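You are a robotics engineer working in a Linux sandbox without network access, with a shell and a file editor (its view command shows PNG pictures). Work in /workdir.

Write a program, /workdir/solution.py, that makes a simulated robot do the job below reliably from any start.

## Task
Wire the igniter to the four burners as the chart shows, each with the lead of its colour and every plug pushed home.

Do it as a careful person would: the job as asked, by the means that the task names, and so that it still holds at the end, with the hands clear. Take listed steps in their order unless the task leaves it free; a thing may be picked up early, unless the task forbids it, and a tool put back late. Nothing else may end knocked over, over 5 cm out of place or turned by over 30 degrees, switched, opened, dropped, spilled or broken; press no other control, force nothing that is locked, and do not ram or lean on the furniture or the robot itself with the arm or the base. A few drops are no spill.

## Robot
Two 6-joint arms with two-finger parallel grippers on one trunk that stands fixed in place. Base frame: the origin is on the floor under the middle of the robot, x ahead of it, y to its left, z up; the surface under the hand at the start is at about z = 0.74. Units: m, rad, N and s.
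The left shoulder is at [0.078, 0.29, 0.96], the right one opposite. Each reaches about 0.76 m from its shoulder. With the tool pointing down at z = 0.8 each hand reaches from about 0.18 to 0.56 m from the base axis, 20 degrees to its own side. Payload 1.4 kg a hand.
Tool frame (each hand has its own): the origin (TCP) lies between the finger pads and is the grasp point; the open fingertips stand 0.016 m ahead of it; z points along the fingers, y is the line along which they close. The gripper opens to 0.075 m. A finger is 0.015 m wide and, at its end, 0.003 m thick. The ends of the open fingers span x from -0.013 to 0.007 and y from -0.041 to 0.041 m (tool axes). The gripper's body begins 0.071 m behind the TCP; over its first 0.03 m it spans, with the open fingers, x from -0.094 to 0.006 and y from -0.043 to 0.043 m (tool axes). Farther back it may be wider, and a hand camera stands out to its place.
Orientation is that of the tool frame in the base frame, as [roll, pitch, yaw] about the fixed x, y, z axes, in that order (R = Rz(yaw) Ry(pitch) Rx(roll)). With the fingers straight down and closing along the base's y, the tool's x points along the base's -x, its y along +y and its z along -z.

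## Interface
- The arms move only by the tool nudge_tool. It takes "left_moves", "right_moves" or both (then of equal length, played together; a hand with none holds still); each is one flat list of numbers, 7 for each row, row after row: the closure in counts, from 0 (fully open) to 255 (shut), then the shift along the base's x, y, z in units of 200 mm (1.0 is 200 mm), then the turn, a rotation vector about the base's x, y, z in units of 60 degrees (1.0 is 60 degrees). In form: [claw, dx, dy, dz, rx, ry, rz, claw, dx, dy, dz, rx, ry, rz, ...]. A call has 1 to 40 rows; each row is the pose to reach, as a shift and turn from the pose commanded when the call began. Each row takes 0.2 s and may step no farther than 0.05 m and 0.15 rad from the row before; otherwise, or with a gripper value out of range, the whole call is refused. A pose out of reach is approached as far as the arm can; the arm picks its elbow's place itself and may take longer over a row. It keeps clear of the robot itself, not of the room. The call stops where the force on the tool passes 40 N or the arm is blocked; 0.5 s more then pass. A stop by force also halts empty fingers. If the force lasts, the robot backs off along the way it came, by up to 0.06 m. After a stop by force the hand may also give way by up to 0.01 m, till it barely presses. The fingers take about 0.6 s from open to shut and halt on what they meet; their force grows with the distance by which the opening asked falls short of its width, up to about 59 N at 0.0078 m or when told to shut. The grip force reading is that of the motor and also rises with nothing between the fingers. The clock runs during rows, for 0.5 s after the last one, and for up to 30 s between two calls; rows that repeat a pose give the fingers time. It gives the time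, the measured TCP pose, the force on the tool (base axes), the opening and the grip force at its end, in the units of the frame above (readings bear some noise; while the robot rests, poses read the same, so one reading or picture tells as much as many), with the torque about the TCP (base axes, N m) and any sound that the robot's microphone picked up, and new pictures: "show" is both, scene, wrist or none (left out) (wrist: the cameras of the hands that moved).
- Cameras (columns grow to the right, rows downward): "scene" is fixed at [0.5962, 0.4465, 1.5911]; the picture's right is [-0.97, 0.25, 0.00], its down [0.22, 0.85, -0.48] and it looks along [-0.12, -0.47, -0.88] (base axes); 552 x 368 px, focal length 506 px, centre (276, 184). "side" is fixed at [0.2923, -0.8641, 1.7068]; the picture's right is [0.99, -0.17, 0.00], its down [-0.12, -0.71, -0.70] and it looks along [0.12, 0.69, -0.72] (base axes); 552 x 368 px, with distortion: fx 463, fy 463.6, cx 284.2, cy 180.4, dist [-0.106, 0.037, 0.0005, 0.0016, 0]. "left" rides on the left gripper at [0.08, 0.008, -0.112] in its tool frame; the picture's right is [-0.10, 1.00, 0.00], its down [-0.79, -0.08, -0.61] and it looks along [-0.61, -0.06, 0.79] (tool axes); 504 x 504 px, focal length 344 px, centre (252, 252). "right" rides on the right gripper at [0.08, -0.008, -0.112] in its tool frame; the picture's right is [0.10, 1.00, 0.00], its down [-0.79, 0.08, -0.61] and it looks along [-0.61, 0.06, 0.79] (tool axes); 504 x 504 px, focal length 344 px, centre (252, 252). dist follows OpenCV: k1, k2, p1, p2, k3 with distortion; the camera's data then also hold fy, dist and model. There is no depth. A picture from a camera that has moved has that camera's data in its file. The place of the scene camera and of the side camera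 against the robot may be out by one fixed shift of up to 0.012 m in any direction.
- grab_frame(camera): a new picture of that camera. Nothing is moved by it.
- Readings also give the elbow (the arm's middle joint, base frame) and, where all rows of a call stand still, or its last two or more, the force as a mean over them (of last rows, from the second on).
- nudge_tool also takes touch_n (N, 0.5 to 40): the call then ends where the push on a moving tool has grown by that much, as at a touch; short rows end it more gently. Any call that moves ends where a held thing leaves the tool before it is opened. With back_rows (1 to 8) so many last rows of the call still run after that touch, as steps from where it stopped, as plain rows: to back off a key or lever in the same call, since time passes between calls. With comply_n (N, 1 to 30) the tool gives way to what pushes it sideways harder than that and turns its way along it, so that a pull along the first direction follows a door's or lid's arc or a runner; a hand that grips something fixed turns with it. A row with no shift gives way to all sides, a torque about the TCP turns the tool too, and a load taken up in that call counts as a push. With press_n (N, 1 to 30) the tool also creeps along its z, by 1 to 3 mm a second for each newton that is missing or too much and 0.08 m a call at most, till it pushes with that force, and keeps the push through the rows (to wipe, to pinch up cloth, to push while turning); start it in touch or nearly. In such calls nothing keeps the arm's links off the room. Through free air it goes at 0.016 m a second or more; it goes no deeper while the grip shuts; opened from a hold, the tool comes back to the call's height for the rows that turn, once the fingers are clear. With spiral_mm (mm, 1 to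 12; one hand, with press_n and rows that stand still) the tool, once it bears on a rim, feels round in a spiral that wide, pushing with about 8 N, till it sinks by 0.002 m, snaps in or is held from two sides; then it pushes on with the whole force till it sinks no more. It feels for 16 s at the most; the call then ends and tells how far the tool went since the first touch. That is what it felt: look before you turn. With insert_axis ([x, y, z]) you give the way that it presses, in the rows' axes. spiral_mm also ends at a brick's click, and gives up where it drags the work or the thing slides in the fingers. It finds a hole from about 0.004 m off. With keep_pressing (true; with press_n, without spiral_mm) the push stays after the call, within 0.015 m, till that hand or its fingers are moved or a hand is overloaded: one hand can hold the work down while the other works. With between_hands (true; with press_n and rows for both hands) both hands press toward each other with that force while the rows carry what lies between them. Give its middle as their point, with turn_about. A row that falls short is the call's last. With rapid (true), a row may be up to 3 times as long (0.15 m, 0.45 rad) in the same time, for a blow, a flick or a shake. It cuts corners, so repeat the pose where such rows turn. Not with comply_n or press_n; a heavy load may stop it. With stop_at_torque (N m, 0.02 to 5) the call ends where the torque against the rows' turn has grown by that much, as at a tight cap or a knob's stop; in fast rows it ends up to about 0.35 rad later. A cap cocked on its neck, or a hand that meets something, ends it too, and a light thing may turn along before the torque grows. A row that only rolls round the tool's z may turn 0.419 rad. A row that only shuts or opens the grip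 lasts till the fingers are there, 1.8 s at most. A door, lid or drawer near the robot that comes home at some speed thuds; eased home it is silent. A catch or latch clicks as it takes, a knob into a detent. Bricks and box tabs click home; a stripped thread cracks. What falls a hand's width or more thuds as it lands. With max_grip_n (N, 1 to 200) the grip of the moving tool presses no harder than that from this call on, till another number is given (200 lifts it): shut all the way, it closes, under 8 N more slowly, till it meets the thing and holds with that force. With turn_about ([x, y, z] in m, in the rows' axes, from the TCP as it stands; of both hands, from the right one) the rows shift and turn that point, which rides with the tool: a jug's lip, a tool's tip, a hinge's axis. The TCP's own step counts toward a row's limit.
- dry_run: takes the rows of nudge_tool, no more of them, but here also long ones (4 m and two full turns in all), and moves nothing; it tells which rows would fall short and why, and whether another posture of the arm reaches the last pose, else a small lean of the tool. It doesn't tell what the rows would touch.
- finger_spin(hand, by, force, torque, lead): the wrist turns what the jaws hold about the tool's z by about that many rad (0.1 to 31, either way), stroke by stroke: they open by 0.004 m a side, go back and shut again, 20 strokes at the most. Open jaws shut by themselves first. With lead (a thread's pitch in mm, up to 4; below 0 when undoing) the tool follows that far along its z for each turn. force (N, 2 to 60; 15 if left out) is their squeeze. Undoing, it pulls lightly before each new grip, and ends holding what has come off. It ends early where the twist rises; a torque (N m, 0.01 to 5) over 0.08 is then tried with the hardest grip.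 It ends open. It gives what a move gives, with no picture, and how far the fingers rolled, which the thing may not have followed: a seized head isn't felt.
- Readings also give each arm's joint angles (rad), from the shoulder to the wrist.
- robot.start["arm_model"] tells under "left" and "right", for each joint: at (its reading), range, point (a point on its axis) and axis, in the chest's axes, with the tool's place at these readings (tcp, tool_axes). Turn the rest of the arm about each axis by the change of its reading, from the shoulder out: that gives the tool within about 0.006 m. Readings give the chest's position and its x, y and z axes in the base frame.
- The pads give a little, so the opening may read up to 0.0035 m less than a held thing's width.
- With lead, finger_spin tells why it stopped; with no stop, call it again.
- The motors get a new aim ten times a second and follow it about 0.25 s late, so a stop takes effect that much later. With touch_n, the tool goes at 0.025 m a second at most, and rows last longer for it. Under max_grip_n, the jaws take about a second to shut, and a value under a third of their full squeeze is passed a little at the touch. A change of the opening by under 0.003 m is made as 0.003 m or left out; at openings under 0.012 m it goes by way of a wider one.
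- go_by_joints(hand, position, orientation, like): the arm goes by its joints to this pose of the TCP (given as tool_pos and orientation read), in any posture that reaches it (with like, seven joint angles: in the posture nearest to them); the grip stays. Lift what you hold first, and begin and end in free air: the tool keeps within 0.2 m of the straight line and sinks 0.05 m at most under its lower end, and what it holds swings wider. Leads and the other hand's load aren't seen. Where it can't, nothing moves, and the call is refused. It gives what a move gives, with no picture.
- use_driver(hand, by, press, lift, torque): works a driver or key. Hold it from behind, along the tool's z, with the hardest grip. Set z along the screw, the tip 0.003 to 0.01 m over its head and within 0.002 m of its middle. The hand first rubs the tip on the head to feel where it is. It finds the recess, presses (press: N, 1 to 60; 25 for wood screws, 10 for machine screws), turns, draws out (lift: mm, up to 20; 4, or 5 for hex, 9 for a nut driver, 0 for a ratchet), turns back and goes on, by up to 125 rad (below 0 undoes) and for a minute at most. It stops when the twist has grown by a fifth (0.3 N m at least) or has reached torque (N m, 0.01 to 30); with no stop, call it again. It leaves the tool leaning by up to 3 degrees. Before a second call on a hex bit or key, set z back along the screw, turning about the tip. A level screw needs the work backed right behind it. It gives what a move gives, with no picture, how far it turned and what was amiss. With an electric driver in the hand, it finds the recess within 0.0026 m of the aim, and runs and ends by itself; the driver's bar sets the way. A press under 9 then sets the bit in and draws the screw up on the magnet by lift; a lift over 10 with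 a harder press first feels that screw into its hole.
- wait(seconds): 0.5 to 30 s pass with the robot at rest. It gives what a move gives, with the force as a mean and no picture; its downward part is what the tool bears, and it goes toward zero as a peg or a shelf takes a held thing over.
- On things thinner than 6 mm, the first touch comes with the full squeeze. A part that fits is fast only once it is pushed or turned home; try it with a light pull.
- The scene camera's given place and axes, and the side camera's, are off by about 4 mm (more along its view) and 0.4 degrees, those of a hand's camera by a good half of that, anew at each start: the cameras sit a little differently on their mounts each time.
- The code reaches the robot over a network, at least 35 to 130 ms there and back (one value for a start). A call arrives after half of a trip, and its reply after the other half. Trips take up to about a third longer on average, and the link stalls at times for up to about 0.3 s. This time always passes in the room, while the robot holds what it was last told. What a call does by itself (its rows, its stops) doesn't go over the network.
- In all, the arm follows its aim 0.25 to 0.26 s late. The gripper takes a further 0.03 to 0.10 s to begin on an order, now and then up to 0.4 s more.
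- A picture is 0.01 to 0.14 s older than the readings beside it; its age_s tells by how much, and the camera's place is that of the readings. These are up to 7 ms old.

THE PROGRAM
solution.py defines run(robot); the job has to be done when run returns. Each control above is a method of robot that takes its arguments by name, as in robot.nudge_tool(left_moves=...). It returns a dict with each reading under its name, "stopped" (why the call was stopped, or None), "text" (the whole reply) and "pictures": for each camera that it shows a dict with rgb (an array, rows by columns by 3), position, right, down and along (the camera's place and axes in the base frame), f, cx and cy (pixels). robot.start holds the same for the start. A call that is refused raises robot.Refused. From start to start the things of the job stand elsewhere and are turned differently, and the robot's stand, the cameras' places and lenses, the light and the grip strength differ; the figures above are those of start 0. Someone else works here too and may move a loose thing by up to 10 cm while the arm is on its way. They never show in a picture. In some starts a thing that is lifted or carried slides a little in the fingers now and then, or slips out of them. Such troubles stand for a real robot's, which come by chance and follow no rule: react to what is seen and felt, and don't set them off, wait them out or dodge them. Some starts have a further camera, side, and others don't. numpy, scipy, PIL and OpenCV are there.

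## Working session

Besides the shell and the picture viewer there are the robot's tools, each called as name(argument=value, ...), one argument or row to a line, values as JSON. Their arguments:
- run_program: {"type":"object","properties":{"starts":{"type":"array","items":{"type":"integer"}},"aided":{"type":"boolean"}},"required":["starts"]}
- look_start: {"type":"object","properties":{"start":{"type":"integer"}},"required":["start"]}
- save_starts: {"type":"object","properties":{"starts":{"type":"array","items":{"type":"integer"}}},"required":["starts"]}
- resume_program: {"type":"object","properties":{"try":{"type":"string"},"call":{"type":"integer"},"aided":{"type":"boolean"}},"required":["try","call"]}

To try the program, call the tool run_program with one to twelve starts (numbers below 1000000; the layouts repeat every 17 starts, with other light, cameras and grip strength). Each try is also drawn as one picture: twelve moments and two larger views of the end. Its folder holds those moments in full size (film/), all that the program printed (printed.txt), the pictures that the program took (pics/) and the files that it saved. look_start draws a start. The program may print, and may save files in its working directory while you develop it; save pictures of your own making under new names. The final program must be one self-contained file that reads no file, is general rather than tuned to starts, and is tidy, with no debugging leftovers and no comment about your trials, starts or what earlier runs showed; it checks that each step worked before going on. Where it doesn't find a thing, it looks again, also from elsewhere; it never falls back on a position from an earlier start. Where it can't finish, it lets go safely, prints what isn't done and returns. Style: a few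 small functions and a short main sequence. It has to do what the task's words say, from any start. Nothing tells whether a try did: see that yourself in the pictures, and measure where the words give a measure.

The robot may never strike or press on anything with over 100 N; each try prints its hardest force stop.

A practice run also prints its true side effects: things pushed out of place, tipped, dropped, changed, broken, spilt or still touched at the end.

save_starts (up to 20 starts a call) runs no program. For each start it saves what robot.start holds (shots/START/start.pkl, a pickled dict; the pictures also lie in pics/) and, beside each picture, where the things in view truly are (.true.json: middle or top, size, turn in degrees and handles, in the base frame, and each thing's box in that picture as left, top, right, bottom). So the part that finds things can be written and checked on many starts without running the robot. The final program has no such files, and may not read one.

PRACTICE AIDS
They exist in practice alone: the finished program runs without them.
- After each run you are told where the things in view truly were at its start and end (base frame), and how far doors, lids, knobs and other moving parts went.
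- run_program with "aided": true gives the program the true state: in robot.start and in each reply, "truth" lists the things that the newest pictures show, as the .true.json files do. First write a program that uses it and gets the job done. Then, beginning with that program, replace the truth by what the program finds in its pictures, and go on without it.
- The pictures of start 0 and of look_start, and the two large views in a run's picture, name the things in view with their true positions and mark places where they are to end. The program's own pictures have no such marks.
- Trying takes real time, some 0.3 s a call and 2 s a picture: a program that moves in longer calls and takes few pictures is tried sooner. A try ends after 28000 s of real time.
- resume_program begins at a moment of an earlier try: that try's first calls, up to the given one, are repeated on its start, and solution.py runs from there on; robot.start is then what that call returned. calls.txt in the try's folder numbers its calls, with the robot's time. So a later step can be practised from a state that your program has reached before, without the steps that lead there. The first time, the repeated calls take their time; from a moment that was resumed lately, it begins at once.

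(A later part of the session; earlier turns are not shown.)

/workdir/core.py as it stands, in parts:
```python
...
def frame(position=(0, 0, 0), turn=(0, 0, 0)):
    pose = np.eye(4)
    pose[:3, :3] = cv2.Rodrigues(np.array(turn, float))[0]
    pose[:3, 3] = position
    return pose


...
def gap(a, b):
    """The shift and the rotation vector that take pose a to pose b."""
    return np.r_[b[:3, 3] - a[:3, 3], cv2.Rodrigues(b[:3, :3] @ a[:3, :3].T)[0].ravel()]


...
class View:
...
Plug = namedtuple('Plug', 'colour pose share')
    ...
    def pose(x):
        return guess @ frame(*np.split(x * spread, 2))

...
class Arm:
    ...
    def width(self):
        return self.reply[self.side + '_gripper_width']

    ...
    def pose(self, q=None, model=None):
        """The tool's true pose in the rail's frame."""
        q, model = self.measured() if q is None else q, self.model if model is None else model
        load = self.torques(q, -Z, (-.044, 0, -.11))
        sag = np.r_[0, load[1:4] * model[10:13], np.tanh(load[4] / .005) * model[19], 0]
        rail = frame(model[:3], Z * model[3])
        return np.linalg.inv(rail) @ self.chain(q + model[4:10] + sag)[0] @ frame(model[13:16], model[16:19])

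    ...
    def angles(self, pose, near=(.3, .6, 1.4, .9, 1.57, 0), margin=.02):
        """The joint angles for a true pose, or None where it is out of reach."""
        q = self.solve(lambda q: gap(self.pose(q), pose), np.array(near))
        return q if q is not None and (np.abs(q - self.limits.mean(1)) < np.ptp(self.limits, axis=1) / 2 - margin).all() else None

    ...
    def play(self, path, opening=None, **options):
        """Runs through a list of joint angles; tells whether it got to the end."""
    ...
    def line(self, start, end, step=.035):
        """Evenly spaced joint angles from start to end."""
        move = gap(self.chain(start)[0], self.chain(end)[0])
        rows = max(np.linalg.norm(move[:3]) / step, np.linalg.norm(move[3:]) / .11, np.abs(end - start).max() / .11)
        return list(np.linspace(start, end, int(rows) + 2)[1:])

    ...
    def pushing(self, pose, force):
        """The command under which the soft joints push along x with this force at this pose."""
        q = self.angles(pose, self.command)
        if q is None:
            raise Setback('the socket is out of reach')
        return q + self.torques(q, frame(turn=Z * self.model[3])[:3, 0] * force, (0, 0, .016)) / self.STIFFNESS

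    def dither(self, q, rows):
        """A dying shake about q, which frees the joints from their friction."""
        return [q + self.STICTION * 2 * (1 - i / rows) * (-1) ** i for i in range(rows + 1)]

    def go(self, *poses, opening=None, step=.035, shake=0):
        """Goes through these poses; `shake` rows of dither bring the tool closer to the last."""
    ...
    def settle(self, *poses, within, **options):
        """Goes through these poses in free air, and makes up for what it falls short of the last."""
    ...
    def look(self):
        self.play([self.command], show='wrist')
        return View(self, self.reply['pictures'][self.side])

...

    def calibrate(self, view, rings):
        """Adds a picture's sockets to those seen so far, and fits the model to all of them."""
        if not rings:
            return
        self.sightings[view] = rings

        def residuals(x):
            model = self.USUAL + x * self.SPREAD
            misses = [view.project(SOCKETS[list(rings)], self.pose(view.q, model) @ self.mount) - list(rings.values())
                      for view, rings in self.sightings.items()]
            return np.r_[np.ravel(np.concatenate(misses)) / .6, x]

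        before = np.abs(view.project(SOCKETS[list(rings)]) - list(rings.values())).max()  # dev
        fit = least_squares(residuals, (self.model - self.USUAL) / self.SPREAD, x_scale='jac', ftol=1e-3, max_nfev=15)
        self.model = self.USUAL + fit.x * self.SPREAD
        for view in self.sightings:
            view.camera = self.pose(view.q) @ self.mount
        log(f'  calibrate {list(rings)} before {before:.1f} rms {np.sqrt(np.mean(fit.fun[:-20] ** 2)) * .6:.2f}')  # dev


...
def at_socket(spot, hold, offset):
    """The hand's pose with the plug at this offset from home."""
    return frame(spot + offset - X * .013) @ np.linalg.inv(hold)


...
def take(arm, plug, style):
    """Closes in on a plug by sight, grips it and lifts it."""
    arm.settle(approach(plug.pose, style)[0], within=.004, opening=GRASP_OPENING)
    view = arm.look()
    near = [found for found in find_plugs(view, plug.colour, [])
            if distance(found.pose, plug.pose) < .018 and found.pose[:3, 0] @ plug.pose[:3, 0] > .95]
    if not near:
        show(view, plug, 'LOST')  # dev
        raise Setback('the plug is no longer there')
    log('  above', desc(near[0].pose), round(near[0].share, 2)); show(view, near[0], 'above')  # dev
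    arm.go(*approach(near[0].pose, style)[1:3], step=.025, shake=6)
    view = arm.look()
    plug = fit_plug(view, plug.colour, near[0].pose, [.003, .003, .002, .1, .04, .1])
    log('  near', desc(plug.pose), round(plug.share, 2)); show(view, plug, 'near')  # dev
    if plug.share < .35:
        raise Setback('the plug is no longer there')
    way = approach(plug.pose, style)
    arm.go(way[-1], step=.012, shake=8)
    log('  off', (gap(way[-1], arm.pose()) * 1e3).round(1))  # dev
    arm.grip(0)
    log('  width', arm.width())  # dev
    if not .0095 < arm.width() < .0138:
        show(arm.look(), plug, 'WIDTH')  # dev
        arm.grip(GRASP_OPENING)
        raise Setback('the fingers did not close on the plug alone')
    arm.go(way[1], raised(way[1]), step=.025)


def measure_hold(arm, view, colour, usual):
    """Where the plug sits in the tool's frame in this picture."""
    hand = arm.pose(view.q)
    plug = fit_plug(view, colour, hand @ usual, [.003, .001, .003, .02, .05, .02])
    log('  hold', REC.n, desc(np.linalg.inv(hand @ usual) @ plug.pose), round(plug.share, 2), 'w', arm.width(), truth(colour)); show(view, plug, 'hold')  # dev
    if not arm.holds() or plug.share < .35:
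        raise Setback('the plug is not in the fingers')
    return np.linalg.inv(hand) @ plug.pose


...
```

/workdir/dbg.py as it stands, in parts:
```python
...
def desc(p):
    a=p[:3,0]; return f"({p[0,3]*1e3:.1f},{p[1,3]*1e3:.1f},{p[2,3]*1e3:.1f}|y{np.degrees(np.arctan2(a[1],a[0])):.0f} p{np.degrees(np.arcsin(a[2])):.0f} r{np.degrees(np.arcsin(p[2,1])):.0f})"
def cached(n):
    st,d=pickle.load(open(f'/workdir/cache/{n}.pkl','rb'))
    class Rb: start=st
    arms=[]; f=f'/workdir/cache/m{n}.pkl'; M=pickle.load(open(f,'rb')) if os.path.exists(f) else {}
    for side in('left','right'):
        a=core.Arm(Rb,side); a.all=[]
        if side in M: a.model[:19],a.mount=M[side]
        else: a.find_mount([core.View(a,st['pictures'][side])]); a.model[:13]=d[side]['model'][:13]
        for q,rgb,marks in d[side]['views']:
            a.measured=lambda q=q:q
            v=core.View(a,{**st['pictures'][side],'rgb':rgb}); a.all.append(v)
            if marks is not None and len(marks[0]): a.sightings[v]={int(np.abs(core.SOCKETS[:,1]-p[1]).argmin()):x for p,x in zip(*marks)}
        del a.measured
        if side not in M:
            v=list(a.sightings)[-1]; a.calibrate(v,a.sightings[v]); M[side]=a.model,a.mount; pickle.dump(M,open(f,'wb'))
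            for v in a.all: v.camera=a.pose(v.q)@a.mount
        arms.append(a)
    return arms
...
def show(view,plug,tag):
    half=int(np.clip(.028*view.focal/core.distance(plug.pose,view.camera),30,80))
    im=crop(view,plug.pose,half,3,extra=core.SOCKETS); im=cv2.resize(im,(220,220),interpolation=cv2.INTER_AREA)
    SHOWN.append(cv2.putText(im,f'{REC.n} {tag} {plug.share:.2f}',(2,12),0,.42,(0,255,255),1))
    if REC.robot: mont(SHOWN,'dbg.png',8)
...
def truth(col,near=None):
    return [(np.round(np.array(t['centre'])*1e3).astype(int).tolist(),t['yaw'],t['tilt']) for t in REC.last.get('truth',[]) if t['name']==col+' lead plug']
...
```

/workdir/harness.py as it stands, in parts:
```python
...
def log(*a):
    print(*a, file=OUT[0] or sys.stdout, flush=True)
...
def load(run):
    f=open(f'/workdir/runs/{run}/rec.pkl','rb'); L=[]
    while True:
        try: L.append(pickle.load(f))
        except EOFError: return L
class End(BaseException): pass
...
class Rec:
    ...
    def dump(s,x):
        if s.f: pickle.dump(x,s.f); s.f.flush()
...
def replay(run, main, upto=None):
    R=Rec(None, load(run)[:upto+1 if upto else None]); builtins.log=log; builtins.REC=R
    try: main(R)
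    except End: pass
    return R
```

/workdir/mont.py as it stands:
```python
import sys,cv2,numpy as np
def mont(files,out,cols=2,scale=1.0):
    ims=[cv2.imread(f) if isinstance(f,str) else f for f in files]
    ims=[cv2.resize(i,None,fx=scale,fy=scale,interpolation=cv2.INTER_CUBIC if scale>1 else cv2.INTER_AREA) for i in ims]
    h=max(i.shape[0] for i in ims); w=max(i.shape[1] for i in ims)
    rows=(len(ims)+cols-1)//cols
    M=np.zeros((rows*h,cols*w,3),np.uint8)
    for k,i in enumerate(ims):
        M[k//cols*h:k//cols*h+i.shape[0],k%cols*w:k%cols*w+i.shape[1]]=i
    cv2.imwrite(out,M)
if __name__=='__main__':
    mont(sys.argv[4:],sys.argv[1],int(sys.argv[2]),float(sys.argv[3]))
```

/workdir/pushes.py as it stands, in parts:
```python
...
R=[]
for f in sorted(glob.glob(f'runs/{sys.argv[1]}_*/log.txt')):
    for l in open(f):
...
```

```bash
cd /workdir && cat > solution.py <<'E'
import sys; sys.path.insert(0, '/workdir')
import harness, core, dbg, numpy as np
from core import *
def tell(arm,spot,hold,tag):
    v=arm.look(); t=max(truth('white'),key=lambda t:t[0][2])
    log(f'{tag:14s} read',desc(frame(-spot+X*.013)@arm.pose()@hold),'true',(np.array(t[0])-[517,-60,776]).tolist(),t[1:],arm.reply[arm.side+'_wrist_force'])
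    show(v,Plug('white',arm.pose(v.q)@hold,0),tag)
def exp(arm,spot,hold):
    q=arm.angles(at_socket(spot,hold,0),arm.command); log('4N',gap(arm.pose(q),arm.pose(arm.pushing(at_socket(spot,hold,0),4)))*1e3,'stic',gap(arm.pose(q),arm.pose(q+arm.STICTION))*1e3)
    for d in (-.012,-.009,-.006,-.003,0):
        arm.go(at_socket(spot,hold,X*d),shake=8); tell(arm,spot,hold,f'pos {d}')
    def trial(off,d):
        s=spot+np.array(off)*1e-3
        arm.go(at_socket(s,hold,X*-.03)); arm.settle(at_socket(s,hold,X*-.014),within=.002)
        arm.go(at_socket(s,hold,X*d),shake=8); tell(arm,spot,hold,f'{off} pos')
        light = arm.pushing(at_socket(s, hold, X * -.004), 4)
        arm.play(arm.line(arm.command, light, .006) + arm.dither(light, 4)); tell(arm,spot,hold,f'   light')
    for off in ((0,0,0),(0,0,2),(0,0,-2),(0,2,0),(0,-2,0),(0,0,4),(0,0,-4),(0,4,0),(0,-4,0)): trial(off,-.007)
    raise harness.End()
core.push_home=exp
def run(robot):
    try: harness.run(robot, core.run, resume=('020_start35',52))
    except harness.End: pass
E
```

```text
(no output)
```

resume_program(
  try="020_start35",
  call=52,
  aided=true,
)

```text
start 35: the program ran to its end; ended at 264 s after 65 calls; force stops 0; side effects: spark white lead a is still touched; picture: runs/021_start35/film.png
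truly, at the start (base frame, m): red ignition lead middle [0.43, 0.0, 0.743]; red lead plug middle [0.45, 0.196, 0.746], turned -6.0 degrees; red lead plug middle [0.435, -0.196, 0.746], turned -180.0 degrees; yellow ignition lead middle [0.323, 0.025, 0.743]; yellow lead plug middle [0.329, 0.221, 0.746], turned 1.0 degrees; yellow lead plug middle [0.333, -0.172, 0.746], turned -180.0 degrees; blue ignition lead middle [0.411, 0.084, 0.743]; blue lead plug middle [0.449, 0.277, 0.746], turned -9.0 degrees; blue lead plug middle [0.389, -0.112, 0.746], turned 171.0 degrees; white ignition lead middle [0.475, 0.05, 0.743]; white lead plug middle [0.49, 0.246, 0.746], turned -2.0 degrees; white lead plug middle [0.475, -0.147, 0.746], turned 178.0 degrees
truly, at the end (base frame, m): red ignition lead middle [0.43, 0.0, 0.743]; red lead plug middle [0.45, 0.196, 0.746], turned -6.0 degrees; red lead plug middle [0.435, -0.196, 0.746], turned -180.0 degrees; yellow ignition lead middle [0.323, 0.025, 0.743]; yellow lead plug middle [0.329, 0.221, 0.746], turned 1.0 degrees; yellow lead plug middle [0.333, -0.172, 0.746], turned -180.0 degrees; blue ignition lead middle [0.411, 0.084, 0.743]; blue lead plug middle [0.449, 0.277, 0.746], turned -8.0 degrees; blue lead plug middle [0.389, -0.112, 0.746], turned 171.0 degrees; white ignition lead middle [0.419, -0.05, 0.765]; white lead plug middle [0.507, -0.064, 0.776], turned -90.0 degrees; white lead plug middle [0.462, -0.169, 0.746], turned 20.0 degrees; wiring chart middle [0.795, 0.077, 0.873], turned -76.0 degrees
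```

```bash
cd /workdir && d=$(ls -d runs/021*); sed -n '/aimed/,$p' $d/log.txt | cut -c1-200
```

```text
  aimed (-28.1,-0.0,-0.8|y-0 p0 r0)
4N [ 23.4264   0.4638  15.4045 -35.6835 -82.6784  41.3379] stic [-0.6034 -2.1045 -1.2385  2.8514  2.4402  1.3615]
pos -0.012     read (-12.6,0.9,-1.3|y0 p-0 r0) true [-14, 1, -1] (-90.0, 90) [0.1, 1.0, -0.2]
pos -0.009     read (-9.5,0.5,-0.5|y-0 p-0 r0) true [-11, 1, -1] (-90.0, 90) [-0.2, -0.4, 0.8]
pos -0.006     read (-7.3,0.8,-0.1|y0 p-0 r0) true [-10, 0, 0] (-90.0, 90) [0.0, -0.1, -0.4]
pos -0.003     read (-6.5,1.2,-0.1|y-0 p-1 r1) true [-9, 0, 0] (-90.0, 90) [-1.2, 0.2, 0.9]
pos 0          read (-5.9,1.7,0.1|y-0 p-1 r1) true [-9, 0, 0] (-91.0, 89) [-1.0, -0.3, 1.4]
(0, 0, 0) pos  read (-7.5,1.5,-1.6|y-0 p-0 r0) true [-10, 1, -2] (-90.0, 90) [0.0, -0.5, -0.9]
   light       read (-3.4,2.1,0.5|y0 p0 r1) true [-7, 0, 0] (-90.0, 90) [-4.4, -0.1, 1.1]
(0, 0, 2) pos  read (-8.1,0.6,1.5|y-0 p-0 r0) true [-10, 1, 1] (-90.0, 90) [-0.3, -0.1, -0.3]
   light       read (-3.5,2.4,0.7|y0 p0 r0) true [-8, 0, 0] (-90.0, 90) [-5.0, 2.2, 0.2]
(0, 0, -2) pos read (-7.7,1.1,-2.9|y-0 p-0 r0) true [-10, 1, -3] (-90.0, 90) [0.2, 0.1, -0.7]
   light       read (-3.5,2.3,0.3|y0 p0 r0) true [-7, 0, 0] (-90.0, 90) [-4.8, 1.1, 1.4]
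(0, 2, 0) pos  read (-8.5,3.0,-1.4|y-0 p-0 r0) true [-10, 3, -2] (-90.0, 90) [-0.3, 0.3, -0.3]
   light       read (-3.4,2.3,0.6|y0 p0 r-0) true [-8, 0, 0] (-90.0, 90) [-3.9, -1.3, 0.8]
(0, -2, 0) pos read (-8.2,-0.9,-0.5|y-0 p-0 r0) true [-10, -1, -1] (-90.0, 90) [0.2, -1.1, 0.4]
   light       read (-3.5,2.0,0.7|y0 p0 r1) true [-8, 0, 0] (-90.0, 90) [-5.0, 0.4, -0.4]
(0, 0, 4) pos  read (-8.0,1.3,2.5|y0 p-0 r0) true [-10, 1, 2] (-90.0, 90) [0.3, -0.3, -0.4]
   light       read (-4.0,2.0,1.0|y0 p0 r0) true [-8, 0, 0] (-90.0, 90) [-3.2, -0.5, -0.6]
(0, 0, -4) pos read (-7.8,0.5,-3.5|y0 p-0 r0) true [-10, 0, -4] (-90.0, 90) [-0.8, 0.4, 0.0]
   light       read (-5.6,1.9,-3.1|y0 p-0 r0) true [-10, 0, -4] (-90.0, 90) [-5.6, 0.7, 0.0]
(0, 4, 0) pos  read (-7.8,4.1,0.2|y-0 p-0 r0) true [-10, 4, 0] (-90.0, 90) [0.9, -0.5, -0.5]
   light       read (-3.9,2.5,0.6|y-0 p0 r-0) true [-8, 0, 0] (-90.0, 90) [-4.2, 0.2, -0.4]
  resync [-1.8 -0.  -0.8  2.4  4.6 -3.7]
(0, -4, 0) pos read (-7.3,-3.6,0.5|y-0 p-0 r0) true [-10, -4, 0] (-90.0, 90) [-0.7, -0.3, 0.2]
   light       read (-5.4,-1.8,0.9|y0 p-0 r1) true [-10, -4, 0] (-90.0, 90) [-5.1, 0.2, 0.4]
```

```bash
cd /workdir && cat > sb.py <<'E'
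"""setbacks of a batch: python sb.py batch pattern [first]"""
import sys,glob,re,pickle,cv2,numpy as np,harness
from mont import mont
ims=[]
for f in sorted(glob.glob(f'runs/{sys.argv[1]}_*/log.txt')):
    lines=open(f).read().split('\n'); shown=0; D=cv2.imread(f.replace('log.txt','dbg.png')); st=f.split('start')[1].split('/')[0]
    for i,l in enumerate(lines):
        if l.startswith('JOB'): job=l; first=shown; seen=False
        if l.startswith(('  above','  near','  hold')): shown+=1; seen=True
        if l.startswith('SETBACK'):
            if ('no longer' in l and not seen) or 'alone' in l: shown+=1
            if re.search(sys.argv[2],l):
                print(st,job[4:],'|',[x for x in lines[:i] if 'calibrate' not in x][-1][:150])
                for k in range(max(first,shown-3),shown):
                    ims.append(cv2.putText(D[k//8*220:k//8*220+220,k%8*220:k%8*220+220].copy(),st,(2,212),0,.5,(0,255,255),1))
mont(ims[:48],'v/a.png',8)
E
python sb.py 020 'not in the f|alone|sight'
```

```text
34 left white (-54.4,-200.6,-29.5|y-70 p0 r-0) (41, 0, 0) 6 |   hold 88 (-0.1,-0.2,-1.0|y0 p-0 r0) 0.32 w 0.0115 [([467, -60, 776], -90.0, 91), ([446, -118, 777], 89.0, 92)]
34 left red (-87.2,-187.6,-29.5|y-88 p-0 r0) (41, 0, 0) 2 |   hold 135 (-1.2,-0.2,-0.9|y0 p-0 r0) 0.16 w 0.0115 [([372, 233, 746], 11.0, 90), ([424, 87, 808], -90.0, 91)]
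34 left white (-146.0,-196.3,-29.5|y-74 p-0 r-0) (41, 0, 0) 6 |   hold 249 (-0.4,-0.2,0.9|y-0 p-0 r0) 0.29 w 0.0115 [([467, -60, 776], -91.0, 90), ([421, -90, 814], -16.0, 91)]
34 left white (-107.1,-207.0,-29.5|y-67 p-0 r-0) (41, 0, 0) 6 |   hold 270 (-0.4,-0.1,0.1|y-0 p-1 r0) 0.31 w 0.0115 [([467, -60, 776], -91.0, 90), ([420, -90, 816], -172.0, 87)]
34 left white (-129.4,-237.0,-29.5|y-74 p-0 r-0) (41, 0, 0) 6 |   hold 291 (-1.2,-0.1,1.1|y-0 p0 r0) 0.32 w 0.0119 [([467, -60, 776], -91.0, 90), ([421, -91, 816], -161.0, 87)]
35 left white (-79.9,-72.0,-29.5|y-59 p-0 r-0) (41, 0, 0) 6 |   hold 127 (0.6,0.1,0.1|y-0 p-1 r0) 0.33 w 0.012 [([387, 162, 747], 67.0, 90), ([474, -90, 810], 36.0, 90)]
35 left white (-159.5,-40.8,-29.5|y-22 p-0 r0) (41, 0, 0) 6 |   hold 353 (-0.7,-0.0,-1.9|y0 p0 r0) 0.29 w 0.0116 [([346, 163, 746], 172.0, 90), ([471, -90, 815], 106.0, 89)]
37 left blue (-19.9,-106.6,-29.5|y-85 p0 r-0) (41, 25, 0) 4 |   hold 75 (-1.9,0.4,-1.2|y0 p-0 r0) 0.17 w 0.0115 [([467, 136, 776], -90.0, 90), ([424, -42, 808], -91.0, 90)]
37 right red (-126.2,132.6,-29.5|y89 p-0 r-0) (41, 0, 0) 1 |   width 0.0164
39 left red (-17.2,-112.2,-29.5|y-62 p0 r0) (41, 25, 0) 2 |   hold 49 (-1.2,0.0,-0.4|y-0 p-0 r-0) 0.17 w 0.0117 [([319, 240, 746], -168.0, 90), ([422, 39, 807], -74.0, 92)]
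40 left red (-16.2,-68.9,-29.5|y-85 p0 r0) (41, 25, 0) 2 |   hold 49 (-0.4,-0.0,-0.1|y-0 p-0 r0) 0.17 w 0.0118 [([429, 278, 746], -41.0, 90), ([421, 38, 807], -91.0, 91)]
40 right white (-24.5,242.8,-29.5|y92 p-0 r0) (41, -25, 0) 5 |   hold 70 (0.7,0.4,-1.8|y0 p0 r-0) 0.22 w 0.0118 [([425, -139, 807], -89.0, 92), ([397, -247, 747], 9.0, 92)]
41 right red (-118.0,93.5,-29.5|y53 p0 r0) (41, 0, 0) 1 |   hold 168 (-0.0,0.5,2.1|y-1 p-0 r-0) 0.76 w 0.0122 [([419, 45, 813], -61.0, 90), ([310, -264, 746], 14.0, 90)]
```

View /workdir/v/a.png

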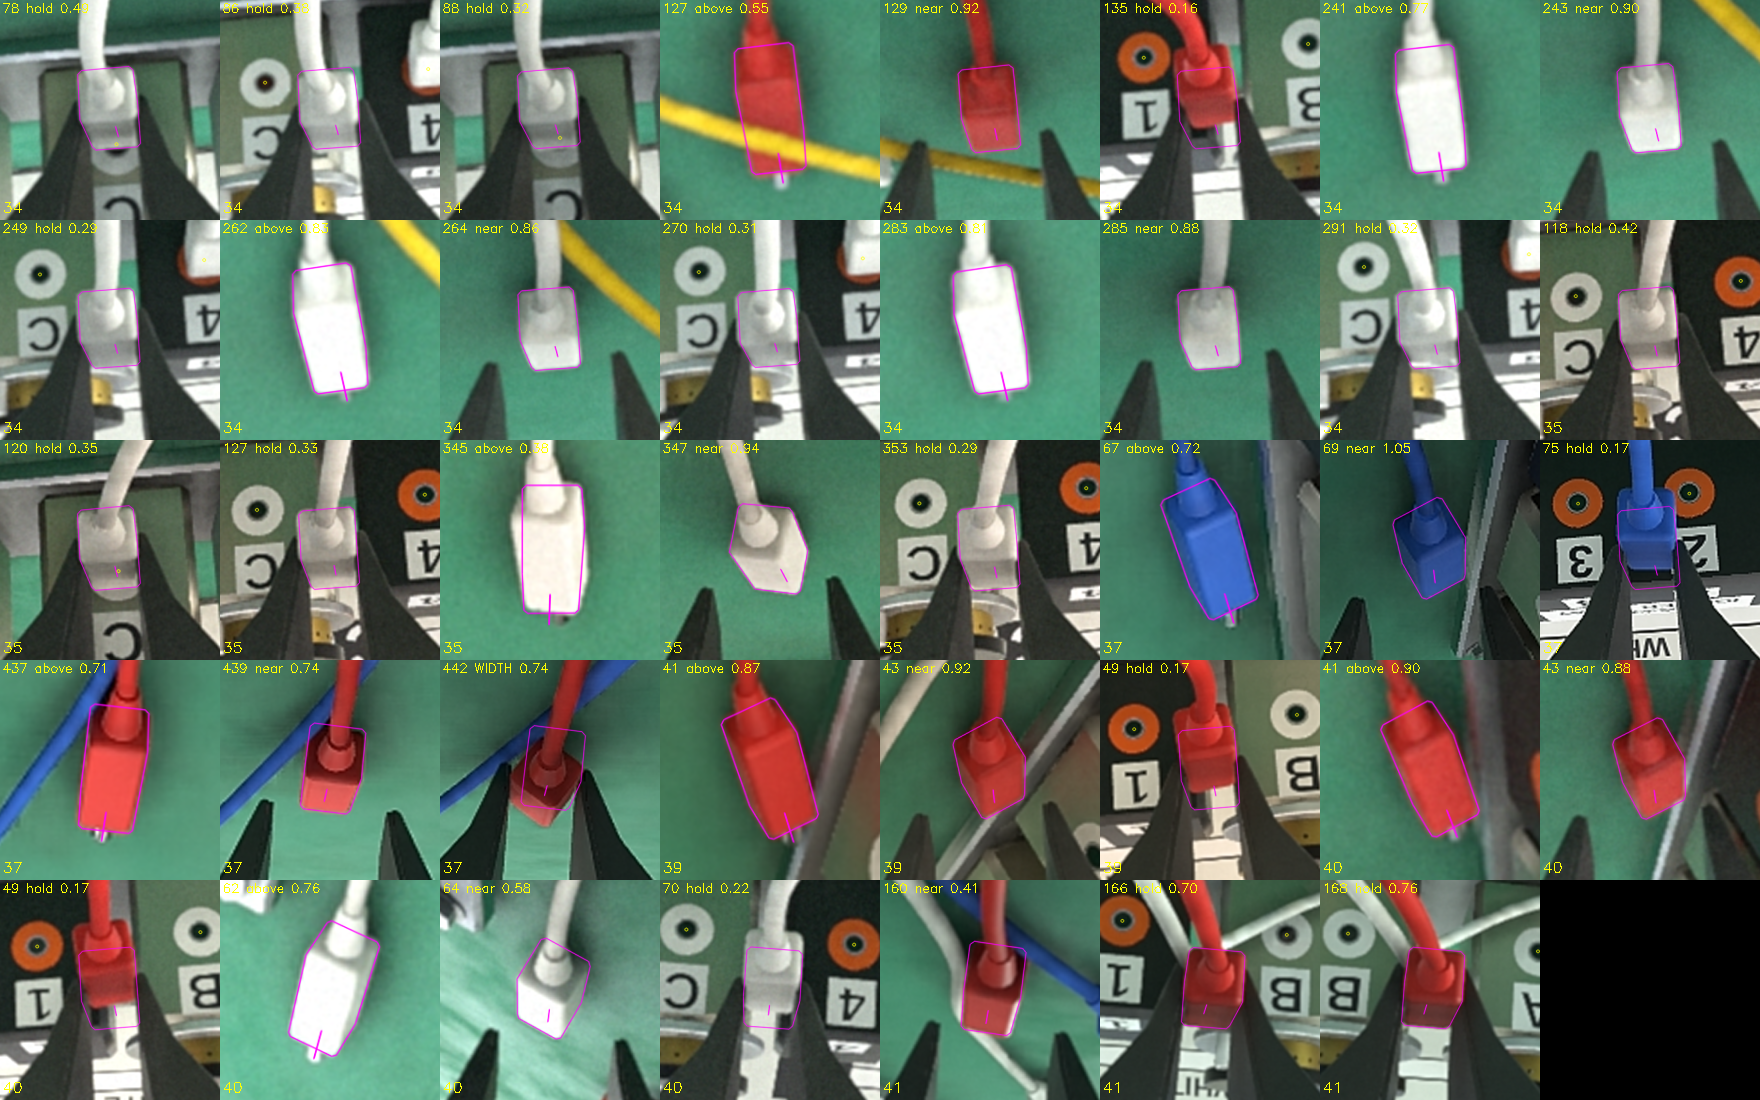

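```bash
cd /workdir && python sb.py 020 'no longer' | cut -c1-150
```

```text
35 right red (-78.7,194.9,-29.5|y85 p0 r-0) (41, -10, 0) 1 |   near (-79.9,198.7,-29.5|y84 p-0 r0) 0.25
35 right red (-90.0,149.3,-29.5|y71 p-0 r-0) (41, 0, 0) 1 |   near (-90.3,151.7,-29.8|y71 p0 r1) 0.33
36 left yellow (-160.8,284.1,-29.5|y89 p0 r0) (41, 0, 0) 3 |   near (-162.4,285.5,-29.6|y88 p0 r-0) 0.14
36 left yellow (-158.2,0.0,-29.5|y-1 p0 r-0) (41, 0, 0) 7 | JOB left yellow (-158.2,0.0,-29.5|y-1 p0 r-0) (41, 0, 0) 7
36 left yellow (-221.8,-20.5,-29.5|y-143 p0 r0) (35, 0, 12) 7 | JOB left yellow (-221.8,-20.5,-29.5|y-143 p0 r0) (35, 0, 12) 7
37 left blue (-166.1,-92.7,-29.5|y-45 p-0 r0) (41, 0, 0) 4 | JOB left blue (-166.1,-92.7,-29.5|y-45 p-0 r0) (41, 0, 0) 4
40 left red (-58.6,310.6,-29.5|y68 p-0 r-0) (41, 0, 0) 1 |   near (-58.1,313.3,-29.6|y70 p0 r-1) 0.16
40 right blue (-132.8,133.8,-29.5|y86 p0 r-0) (41, 25, 0) 0 |   near (-134.8,139.1,-28.3|y87 p0 r-2) 0.25
40 right white (-139.6,130.6,-29.5|y73 p0 r-0) (41, 0, 0) 5 |   near (-140.8,143.3,-28.6|y88 p0 r-0) 0.15
41 right yellow (-35.4,80.0,-29.5|y79 p0 r-0) (41, 0, 0) 3 |   near (-36.6,81.7,-29.5|y78 p-0 r1) 0.31
41 right white (-76.6,202.4,-29.5|y80 p-0 r0) (41, 0, 0) 5 |   near (-77.9,203.3,-29.0|y81 p0 r0) 0.15
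41 right white (-125.5,-187.9,-29.5|y-45 p0 r0) (41, 0, 0) 6 |   near (-124.6,-194.3,-26.9|y-56 p-0 r-4) 0.29
42 right white (-63.1,151.3,-29.5|y73 p-0 r-0) (41, 0, 0) 5 |   near (-65.5,153.2,-29.1|y72 p-0 r1) 0.3
42 right red (-94.5,150.2,-29.5|y50 p0 r-0) (41, 0, 0) 1 |   near (-94.0,154.6,-28.9|y42 p-0 r-2) 0.14
42 right yellow (-178.1,112.3,-29.5|y87 p-0 r0) (41, 0, 0) 3 |   near (-180.1,119.7,-27.4|y80 p-0 r-4) 0.3
42 right yellow (-144.5,107.7,-29.5|y86 p-0 r-0) (41, 0, 0) 3 |   near (-146.3,112.7,-29.0|y83 p-0 r-2) 0.29
42 left white (-38.8,-97.0,-29.5|y-27 p0 r0) (41, -18, 0) 5 | JOB left white (-38.8,-97.0,-29.5|y-27 p0 r0) (41, -18, 0) 5
43 left red (-90.1,225.4,-29.5|y72 p0 r-0) (41, 0, 0) 1 | JOB left red (-90.1,225.4,-29.5|y72 p0 r-0) (41, 0, 0) 1
43 right yellow (-197.7,200.2,-29.5|y81 p-0 r-0) (41, 0, 0) 3 |   near (-200.6,202.7,-29.3|y81 p-0 r1) 0.28
44 right white (-103.7,157.0,-29.5|y92 p0 r0) (41, 0, 0) 5 |   near (-107.6,160.5,-28.8|y84 p0 r1) 0.09
44 right white (-39.6,-101.5,-29.5|y-14 p0 r0) (41, 25, 0) 5 | JOB right white (-39.6,-101.5,-29.5|y-14 p0 r0) (41, 25, 0) 5
45 left red (-112.9,164.3,-29.5|y86 p0 r-0) (35, 0, 0) 1 |   near (-115.7,170.3,-29.2|y81 p0 r-1) 0.34
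```

View /workdir/v/a.png

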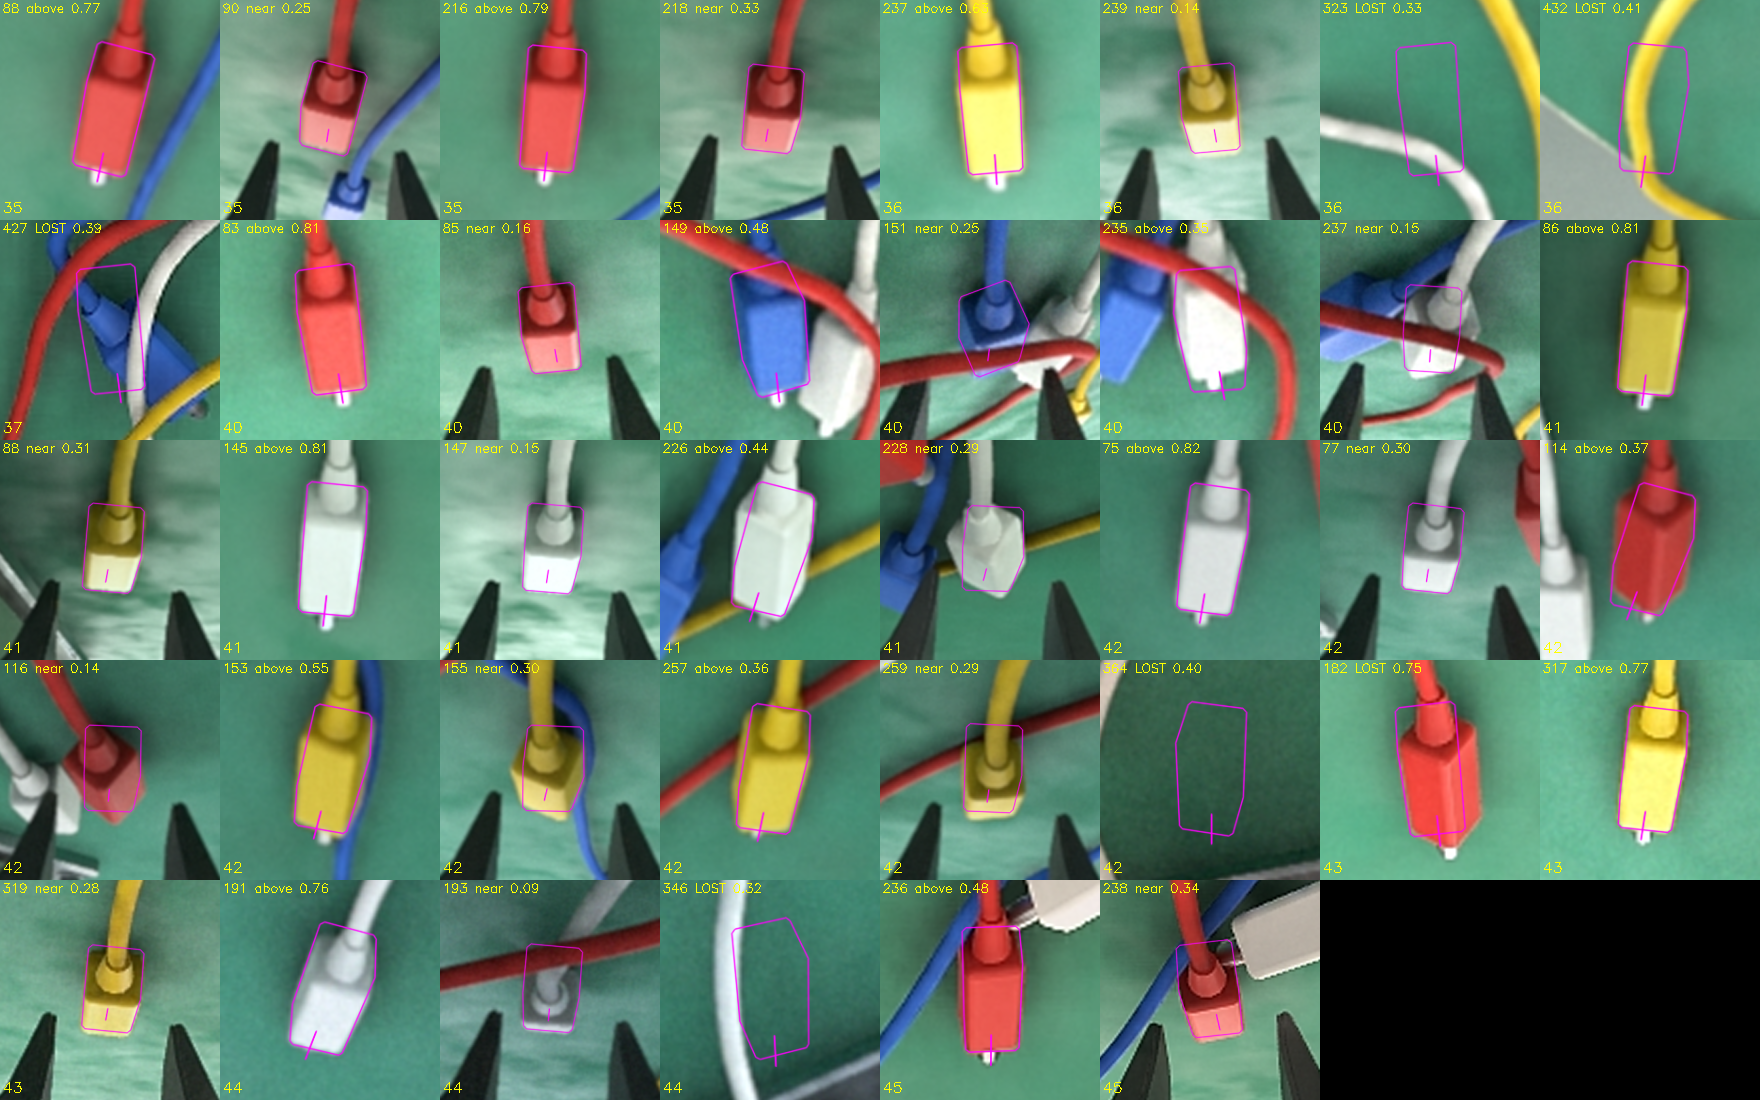

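```bash
cd /workdir && cat > dump.py <<'E'
"""python dump.py batch starts...: replays runs and keeps the close views"""
import sys,importlib.util,harness,builtins,pickle,numpy as np,cv2,inspect
cv2.setNumThreads(1)
spec=importlib.util.spec_from_file_location('core',f'old/core_{sys.argv[1]}.py'); core=importlib.util.module_from_spec(spec); sys.modules['core']=core; spec.loader.exec_module(core)
import dbg
harness.OUT[0]=open('/dev/null','w'); builtins.show=lambda *a:None
fit,find,look=core.fit_plug,core.find_plugs,core.Arm.look
def lk(a):
    v=look(a); v.n=REC.n; v.side=a.side; v.rail=a.model[:4].copy(); v.width=a.width(); return v
core.Arm.look=lk
def keep(v,**k): D.append(dict(n=v.n,side=v.side,camera=v.camera,rail=v.rail,width=v.width,**k))
def fit2(v,c,g,s,*a):
    p=fit(v,c,g,s,*a); who=inspect.stack(0)[1].function
    if who in('take','measure_hold'): keep(v,tag='near' if who=='take' else 'hold',colour=c,guess=g,pose=p.pose,share=p.share)
    return p
def find2(v,c,b):
    fr=inspect.stack(0)[1]
    if not b: keep(v,tag='above',colour=c,guess=fr.frame.f_locals['plug'].pose)
    elif not any(d['n']==v.n for d in D): keep(v,tag='survey',boxes=b)
    return find(v,c,b)
core.fit_plug,core.find_plugs=fit2,find2
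for s in sys.argv[2:]:
    D=[]; run=f'{sys.argv[1]}_start{s}'; R=harness.replay(run,core.run)
    for d in D: r=R.past[d['n']][2]; d['picture']=r['pictures'][d['side']]; d['truth']=r.get('truth'); d['start']=int(s)
    pickle.dump(D,open(f'cache/v{run}.pkl','wb')); print(s,len(D),R.n,flush=True)
E
export OMP_NUM_THREADS=1 OPENBLAS_NUM_THREADS=1; (python dump.py 020 34 35 36 37 38 39 > v/d1.txt 2>&1 &) ; timeout 570 python dump.py 020 40 41 42 43 44 45; cat v/d1.txt; df -h . | tail -1
```

```text
Traceback (most recent call last):
  File "/workdir/dump.py", line 23, in <module>
    D=[]; run=f'{sys.argv[1]}_start{s}'; R=harness.replay(run,core.run)
                                           ~~~~~~~~~~~~~~^^^^^^^^^^^^^^
  File "/workdir/harness.py", line 58, in replay
    try: main(R)
         ~~~~^^^
  File "/workdir/old/core_020.py", line 868, in run
    plugged = wire_up(arms, wiring)
  File "/workdir/old/core_020.py", line 849, in wire_up
    job = plan(arms, loose_plugs(views, colours, plugged), wiring, plugged, failures)
                     ~~~~~~~~~~~^^^^^^^^^^^^^^^^^^^^^^^^^
  File "/workdir/old/core_020.py", line 573, in loose_plugs
    seen += [(distance(plug.pose, view.camera), plug) for plug in find_plugs(view, colour, obstacles(plugged))]
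                                                                  ~~~~~~~~~~^^^^^^^^^^^^^^^^^^^^^^^^^^^^^^^^^^
  File "/workdir/dump.py", line 20, in find2
    return find(v,c,b)
  File "/workdir/old/core_020.py", line 296, in find_plugs
    find_plugs.dev.append(scores.max())  # dev
    ^^^^^^^^^^^^^^
AttributeError: 'function' object has no attribute 'dev'
/dev/vda        252G  3.5G   78G   5% /Traceback (most recent call last):
  File "/workdir/dump.py", line 23, in <module>
    D=[]; run=f'{sys.argv[1]}_start{s}'; R=harness.replay(run,core.run)
                                           ~~~~~~~~~~~~~~^^^^^^^^^^^^^^
  File "/workdir/harness.py", line 58, in replay
    try: main(R)
         ~~~~^^^
  File "/workdir/old/core_020.py", line 868, in run
    plugged = wire_up(arms, wiring)
  File "/workdir/old/core_020.py", line 849, in wire_up
    job = plan(arms, loose_plugs(views, colours, plugged), wiring, plugged, failures)
                     ~~~~~~~~~~~^^^^^^^^^^^^^^^^^^^^^^^^^
  File "/workdir/old/core_020.py", line 573, in loose_plugs
    seen += [(distance(plug.pose, view.camera), plug) for plug in find_plugs(view, colour, obstacles(plugged))]
                                                                  ~~~~~~~~~~^^^^^^^^^^^^^^^^^^^^^^^^^^^^^^^^^^
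  File "/workdir/dump.py", line 20, in find2
    return find(v,c,b)
  File "/workdir/old/core_020.py", line 296, in find_plugs
    find_plugs.dev.append(scores.max())  # dev
    ^^^^^^^^^^^^^^
AttributeError: 'function' object has no attribute 'dev'
```

```bash
cd /workdir && sed -i 's/^core.fit_plug,core.find_plugs=fit2,find2/find2.dev=[]; core.fit_plug,core.find_plugs=fit2,find2/' dump.py; export OMP_NUM_THREADS=1 OPENBLAS_NUM_THREADS=1; (python dump.py 020 34 35 36 37 38 39 > v/d1.txt 2>&1 &) ; timeout 575 python dump.py 020 40 41 42 43 44 45; cat v/d1.txt
```

```text
red plug: the plug is not in the fingers
white plug: the plug is not in the fingers
red plug: the plug is no longer there
blue plug: the plug is no longer there
blue plug: the plug does not go home
white plug: the plug is no longer there
yellow plug: the plug does not go home
Not done: socket 1 from the left has no blue plug
Not done: socket 2 from the left has no red plug
Not done: socket 4 from the left has no yellow plug
Not done: socket 6 from the left has no white plug
Not done: socket 8 from the left has no yellow plug
40 60 287
red plug: the plug does not go home
yellow plug: the plug is no longer there
blue plug: the plug does not go home
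white plug: the plug is no longer there
red plug: the socket is not in sight
white plug: the plug is no longer there
blue plug: the plug does not go home
Not done: socket 1 from the left has no blue plug
Not done: socket 2 from the left has no red plug
Not done: socket 3 from the left has no red plug
Not done: socket 4 from the left has no yellow plug
Not done: socket 5 from the left has no blue plug
Not done: socket 7 from the left has no white plug
Not done: socket 8 from the left has no yellow plug
41 58 280
white plug: the plug is no longer there
red plug: the plug is no longer there
yellow plug: the plug is no longer there
blue plug: the plug does not go home
yellow plug: the plug is no longer there
white plug: the plug does not go home
white plug: the plug is no longer there
Not done: socket 2 from the left has no red plug
Not done: socket 4 from the left has no yellow plug
Not done: socket 6 from the left has no white plug
42 77 366
white plug: the plug does not go home
white plug: the plug does not go home
red plug: the plug is no longer there
white plug: the plug does not go home
yellow plug: the plug is no longer there
white plug: the plug does not go home
yellow plug: the plug does not go home
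Not done: socket 2 from the left has no red plug
Not done: socket 4 from the left has no yellow plug
Not done: socket 7 from the left has no white plug
Not done: socket 8 from the left has no yellow plug
43 91 443
red plug: the plug does not go home
white plug: the plug does not go home
white plug: the plug is no longer there
blue plug: the plug does not go home
red plug: the plug does not go home
blue plug: the plug does not go home
white plug: the plug is no longer there
Not done: socket 1 from the left has no blue plug
Not done: socket 3 from the left has no red plug
Not done: socket 4 from the left has no yellow plug
Not done: socket 5 from the left has no blue plug
Not done: socket 6 from the left has no white plug
Not done: socket 8 from the left has no yellow plug
44 69 348
white plug: the plug does not go home
white plug: the plug does not go home
red plug: the plug does not go home
red plug: the plug is no longer there
white plug: the plug does not go home
white plug: the plug does not go home
white plug: the plug does not go home
Not done: socket 2 from the left has no red plug
Not done: socket 3 from the left has no red plug
Not done: socket 4 from the left has no yellow plug
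Not done: socket 6 from the left has no white plug
Not done: socket 7 from the left has no white plug
Not done: socket 8 from the left has no yellow plug
45 76 384
white plug: the plug is not in the fingers
red plug: the plug is not in the fingers
white plug: the plug is not in the fingers
white plug: the plug is not in the fingers
white plug: the plug is not in the fingers
blue plug: the plug does not go home
blue plug: the plug does not go home
Not done: socket 3 from the left has no red plug
Not done: socket 4 from the left has no yellow plug
Not done: socket 5 from the left has no blue plug
Not done: socket 7 from the left has no white plug
34 80 394
white plug: the plug does not go home
red plug: the plug is no longer there
white plug: the plug is not in the fingers
red plug: the plug does not go home
red plug: the plug is no longer there
blue plug: the plug does not go home
white plug: the plug is not in the fingers
Not done: socket 2 from the left has no red plug
Not done: socket 4 from the left has no yellow plug
Not done: socket 6 from the left has no white plug
Not done: socket 7 from the left has no white plug
Not done: socket 8 from the left has no yellow plug
35 74 358
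yellow plug: the plug is no longer there
yellow plug: the plug does not go home
yellow plug: the plug is no longer there
yellow plug: the plug does not go home
yellow plug: the plug does not go home
yellow plug: the plug is no longer there
36 100 486
blue plug: the plug is not in the fingers
blue plug: the plug does not go home
red plug: the plug does not go home
red plug: the plug does not go home
red plug: the plug does not go home
blue plug: the plug is no longer there
red plug: the fingers did not close on the plug alone
Not done: socket 2 from the left has no red plug
Not done: socket 3 from the left has no red plug
Not done: socket 5 from the left has no blue plug
37 93 446
red plug: the plug does not go home
red plug: the plug does not go home
blue plug: the plug does not go home
blue plug: the plug does not go home
yellow plug: the plug does not go home
red plug: the plug does not go home
blue plug: the plug does not go home
Not done: socket 1 from the left has no blue plug
Not done: socket 3 from the left has no red plug
Not done: socket 4 from the left has no yellow plug
Not done: socket 8 from the left has no yellow plug
38 103 522
```

```bash
cd /workdir && cat >> dbg.py <<'E'
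def dataset(batch='020',tags=None):
    import glob
    for f in sorted(glob.glob(f'/workdir/cache/v{batch}_*.pkl')):
        for d in pickle.load(open(f,'rb')):
            if tags is None or d['tag'] in tags:
                d['rgb']=cv2.imdecode(d['picture']['rgb'],cv2.IMREAD_UNCHANGED); yield d
E
cat > t11.py <<'E'
from dbg import *
import collections
T=collections.defaultdict(list)
for d in dataset():
    if d['start'] not in (35,40,41,44): continue
    rgb=cv2.GaussianBlur(np.float32(d['rgb'])/255,(0,0),.6); h,s,v=cv2.split(cv2.cvtColor(rgb,cv2.COLOR_RGB2HSV))
    mat=(h>110)&(h<185)&(s>.24)&(v>.12); m=np.median(rgb[mat][::7],axis=0)
    f=np.median(rgb[440:500,100:400].reshape(-1,3),axis=0)
    T[d['start'],d['side'],d['tag']].append(np.r_[m[0]/m[1],m[2]/m[1],m[1],f[0]/f[1],f[2]/f[1],f[1]])
for k in sorted(T): a=np.array(T[k]); print(k,len(a),a.min(0).round(2),a.max(0).round(2))
E
python t11.py
```

```text
(35, 'left', 'above') 8 [0.53 0.76 0.55 1.02 0.94 0.21] [0.6  0.79 0.71 1.06 0.96 0.3 ]
(35, 'left', 'hold') 34 [0.52 0.75 0.45 1.02 0.94 0.17] [0.54 0.76 0.6  1.03 0.96 0.22]
(35, 'left', 'near') 8 [0.53 0.75 0.47 1.02 0.94 0.18] [0.64 0.79 0.62 1.06 0.95 0.26]
(35, 'left', 'survey') 10 [0.54 0.77 0.6  1.05 0.95 0.24] [0.55 0.77 0.7  1.05 0.96 0.29]
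(35, 'right', 'above') 2 [0.58 0.8  0.6  1.   1.   0.22] [0.59 0.8  0.61 1.02 1.   0.24]
(35, 'right', 'near') 2 [0.58 0.78 0.53 0.99 0.98 0.2 ] [0.59 0.79 0.53 1.   0.99 0.22]
(35, 'right', 'survey') 10 [0.54 0.79 0.6  1.04 0.98 0.28] [0.55 0.79 0.7  1.04 0.98 0.33]
(40, 'left', 'above') 3 [0.51 0.78 0.59 0.98 0.97 0.23] [0.56 0.8  0.75 0.99 0.98 0.29]
(40, 'left', 'hold') 3 [0.51 0.77 0.58 0.97 0.94 0.2 ] [0.51 0.77 0.61 0.98 0.95 0.22]
(40, 'left', 'near') 3 [0.51 0.77 0.53 0.98 0.97 0.2 ] [0.58 0.8  0.65 1.   0.98 0.27]
(40, 'left', 'survey') 10 [0.53 0.79 0.61 1.   0.98 0.22] [0.54 0.79 0.75 1.01 0.99 0.29]
(40, 'right', 'above') 7 [0.49 0.79 0.58 0.92 0.98 0.2 ] [0.55 0.81 0.74 0.97 1.   0.27]
(40, 'right', 'hold') 17 [0.49 0.78 0.49 0.95 0.98 0.2 ] [0.5  0.78 0.61 0.96 0.99 0.25]
(40, 'right', 'near') 7 [0.5  0.78 0.5  0.93 0.98 0.18] [0.58 0.81 0.58 0.97 0.99 0.26]
(40, 'right', 'survey') 10 [0.51 0.79 0.62 0.96 0.99 0.27] [0.51 0.79 0.7  0.97 1.   0.31]
(41, 'left', 'survey') 8 [0.52 0.72 0.47 1.02 0.91 0.18] [0.53 0.73 0.59 1.02 0.92 0.24]
(41, 'right', 'above') 8 [0.47 0.77 0.52 0.87 0.95 0.19] [0.54 0.79 0.61 0.93 0.97 0.32]
(41, 'right', 'hold') 26 [0.45 0.76 0.42 0.88 0.95 0.16] [0.49 0.77 0.57 0.9  0.97 0.21]
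(41, 'right', 'near') 8 [0.45 0.77 0.37 0.86 0.95 0.17] [0.56 0.79 0.56 0.92 0.96 0.29]
(41, 'right', 'survey') 8 [0.47 0.77 0.49 0.92 0.97 0.22] [0.48 0.77 0.59 0.92 0.97 0.27]
(44, 'left', 'above') 6 [0.48 0.81 0.51 0.92 1.01 0.18] [0.52 0.84 0.61 0.94 1.02 0.27]
(44, 'left', 'hold') 28 [0.47 0.8  0.41 0.92 1.01 0.18] [0.51 0.82 0.53 0.94 1.03 0.22]
(44, 'left', 'near') 6 [0.47 0.81 0.42 0.92 1.01 0.16] [0.55 0.84 0.54 0.94 1.03 0.25]
(44, 'left', 'survey') 9 [0.48 0.82 0.55 0.95 1.03 0.24] [0.49 0.82 0.68 0.95 1.03 0.3 ]
(44, 'right', 'above') 3 [0.47 0.84 0.52 0.82 1.02 0.17] [0.52 0.86 0.55 0.89 1.04 0.25]
(44, 'right', 'hold') 6 [0.44 0.84 0.41 0.82 1.03 0.16] [0.46 0.85 0.47 0.83 1.03 0.18]
(44, 'right', 'near') 2 [0.48 0.84 0.42 0.8  1.02 0.13] [0.5  0.86 0.48 0.87 1.02 0.22]
(44, 'right', 'survey') 9 [0.46 0.85 0.49 0.9  1.07 0.2 ] [0.47 0.85 0.57 0.9  1.07 0.24]
```

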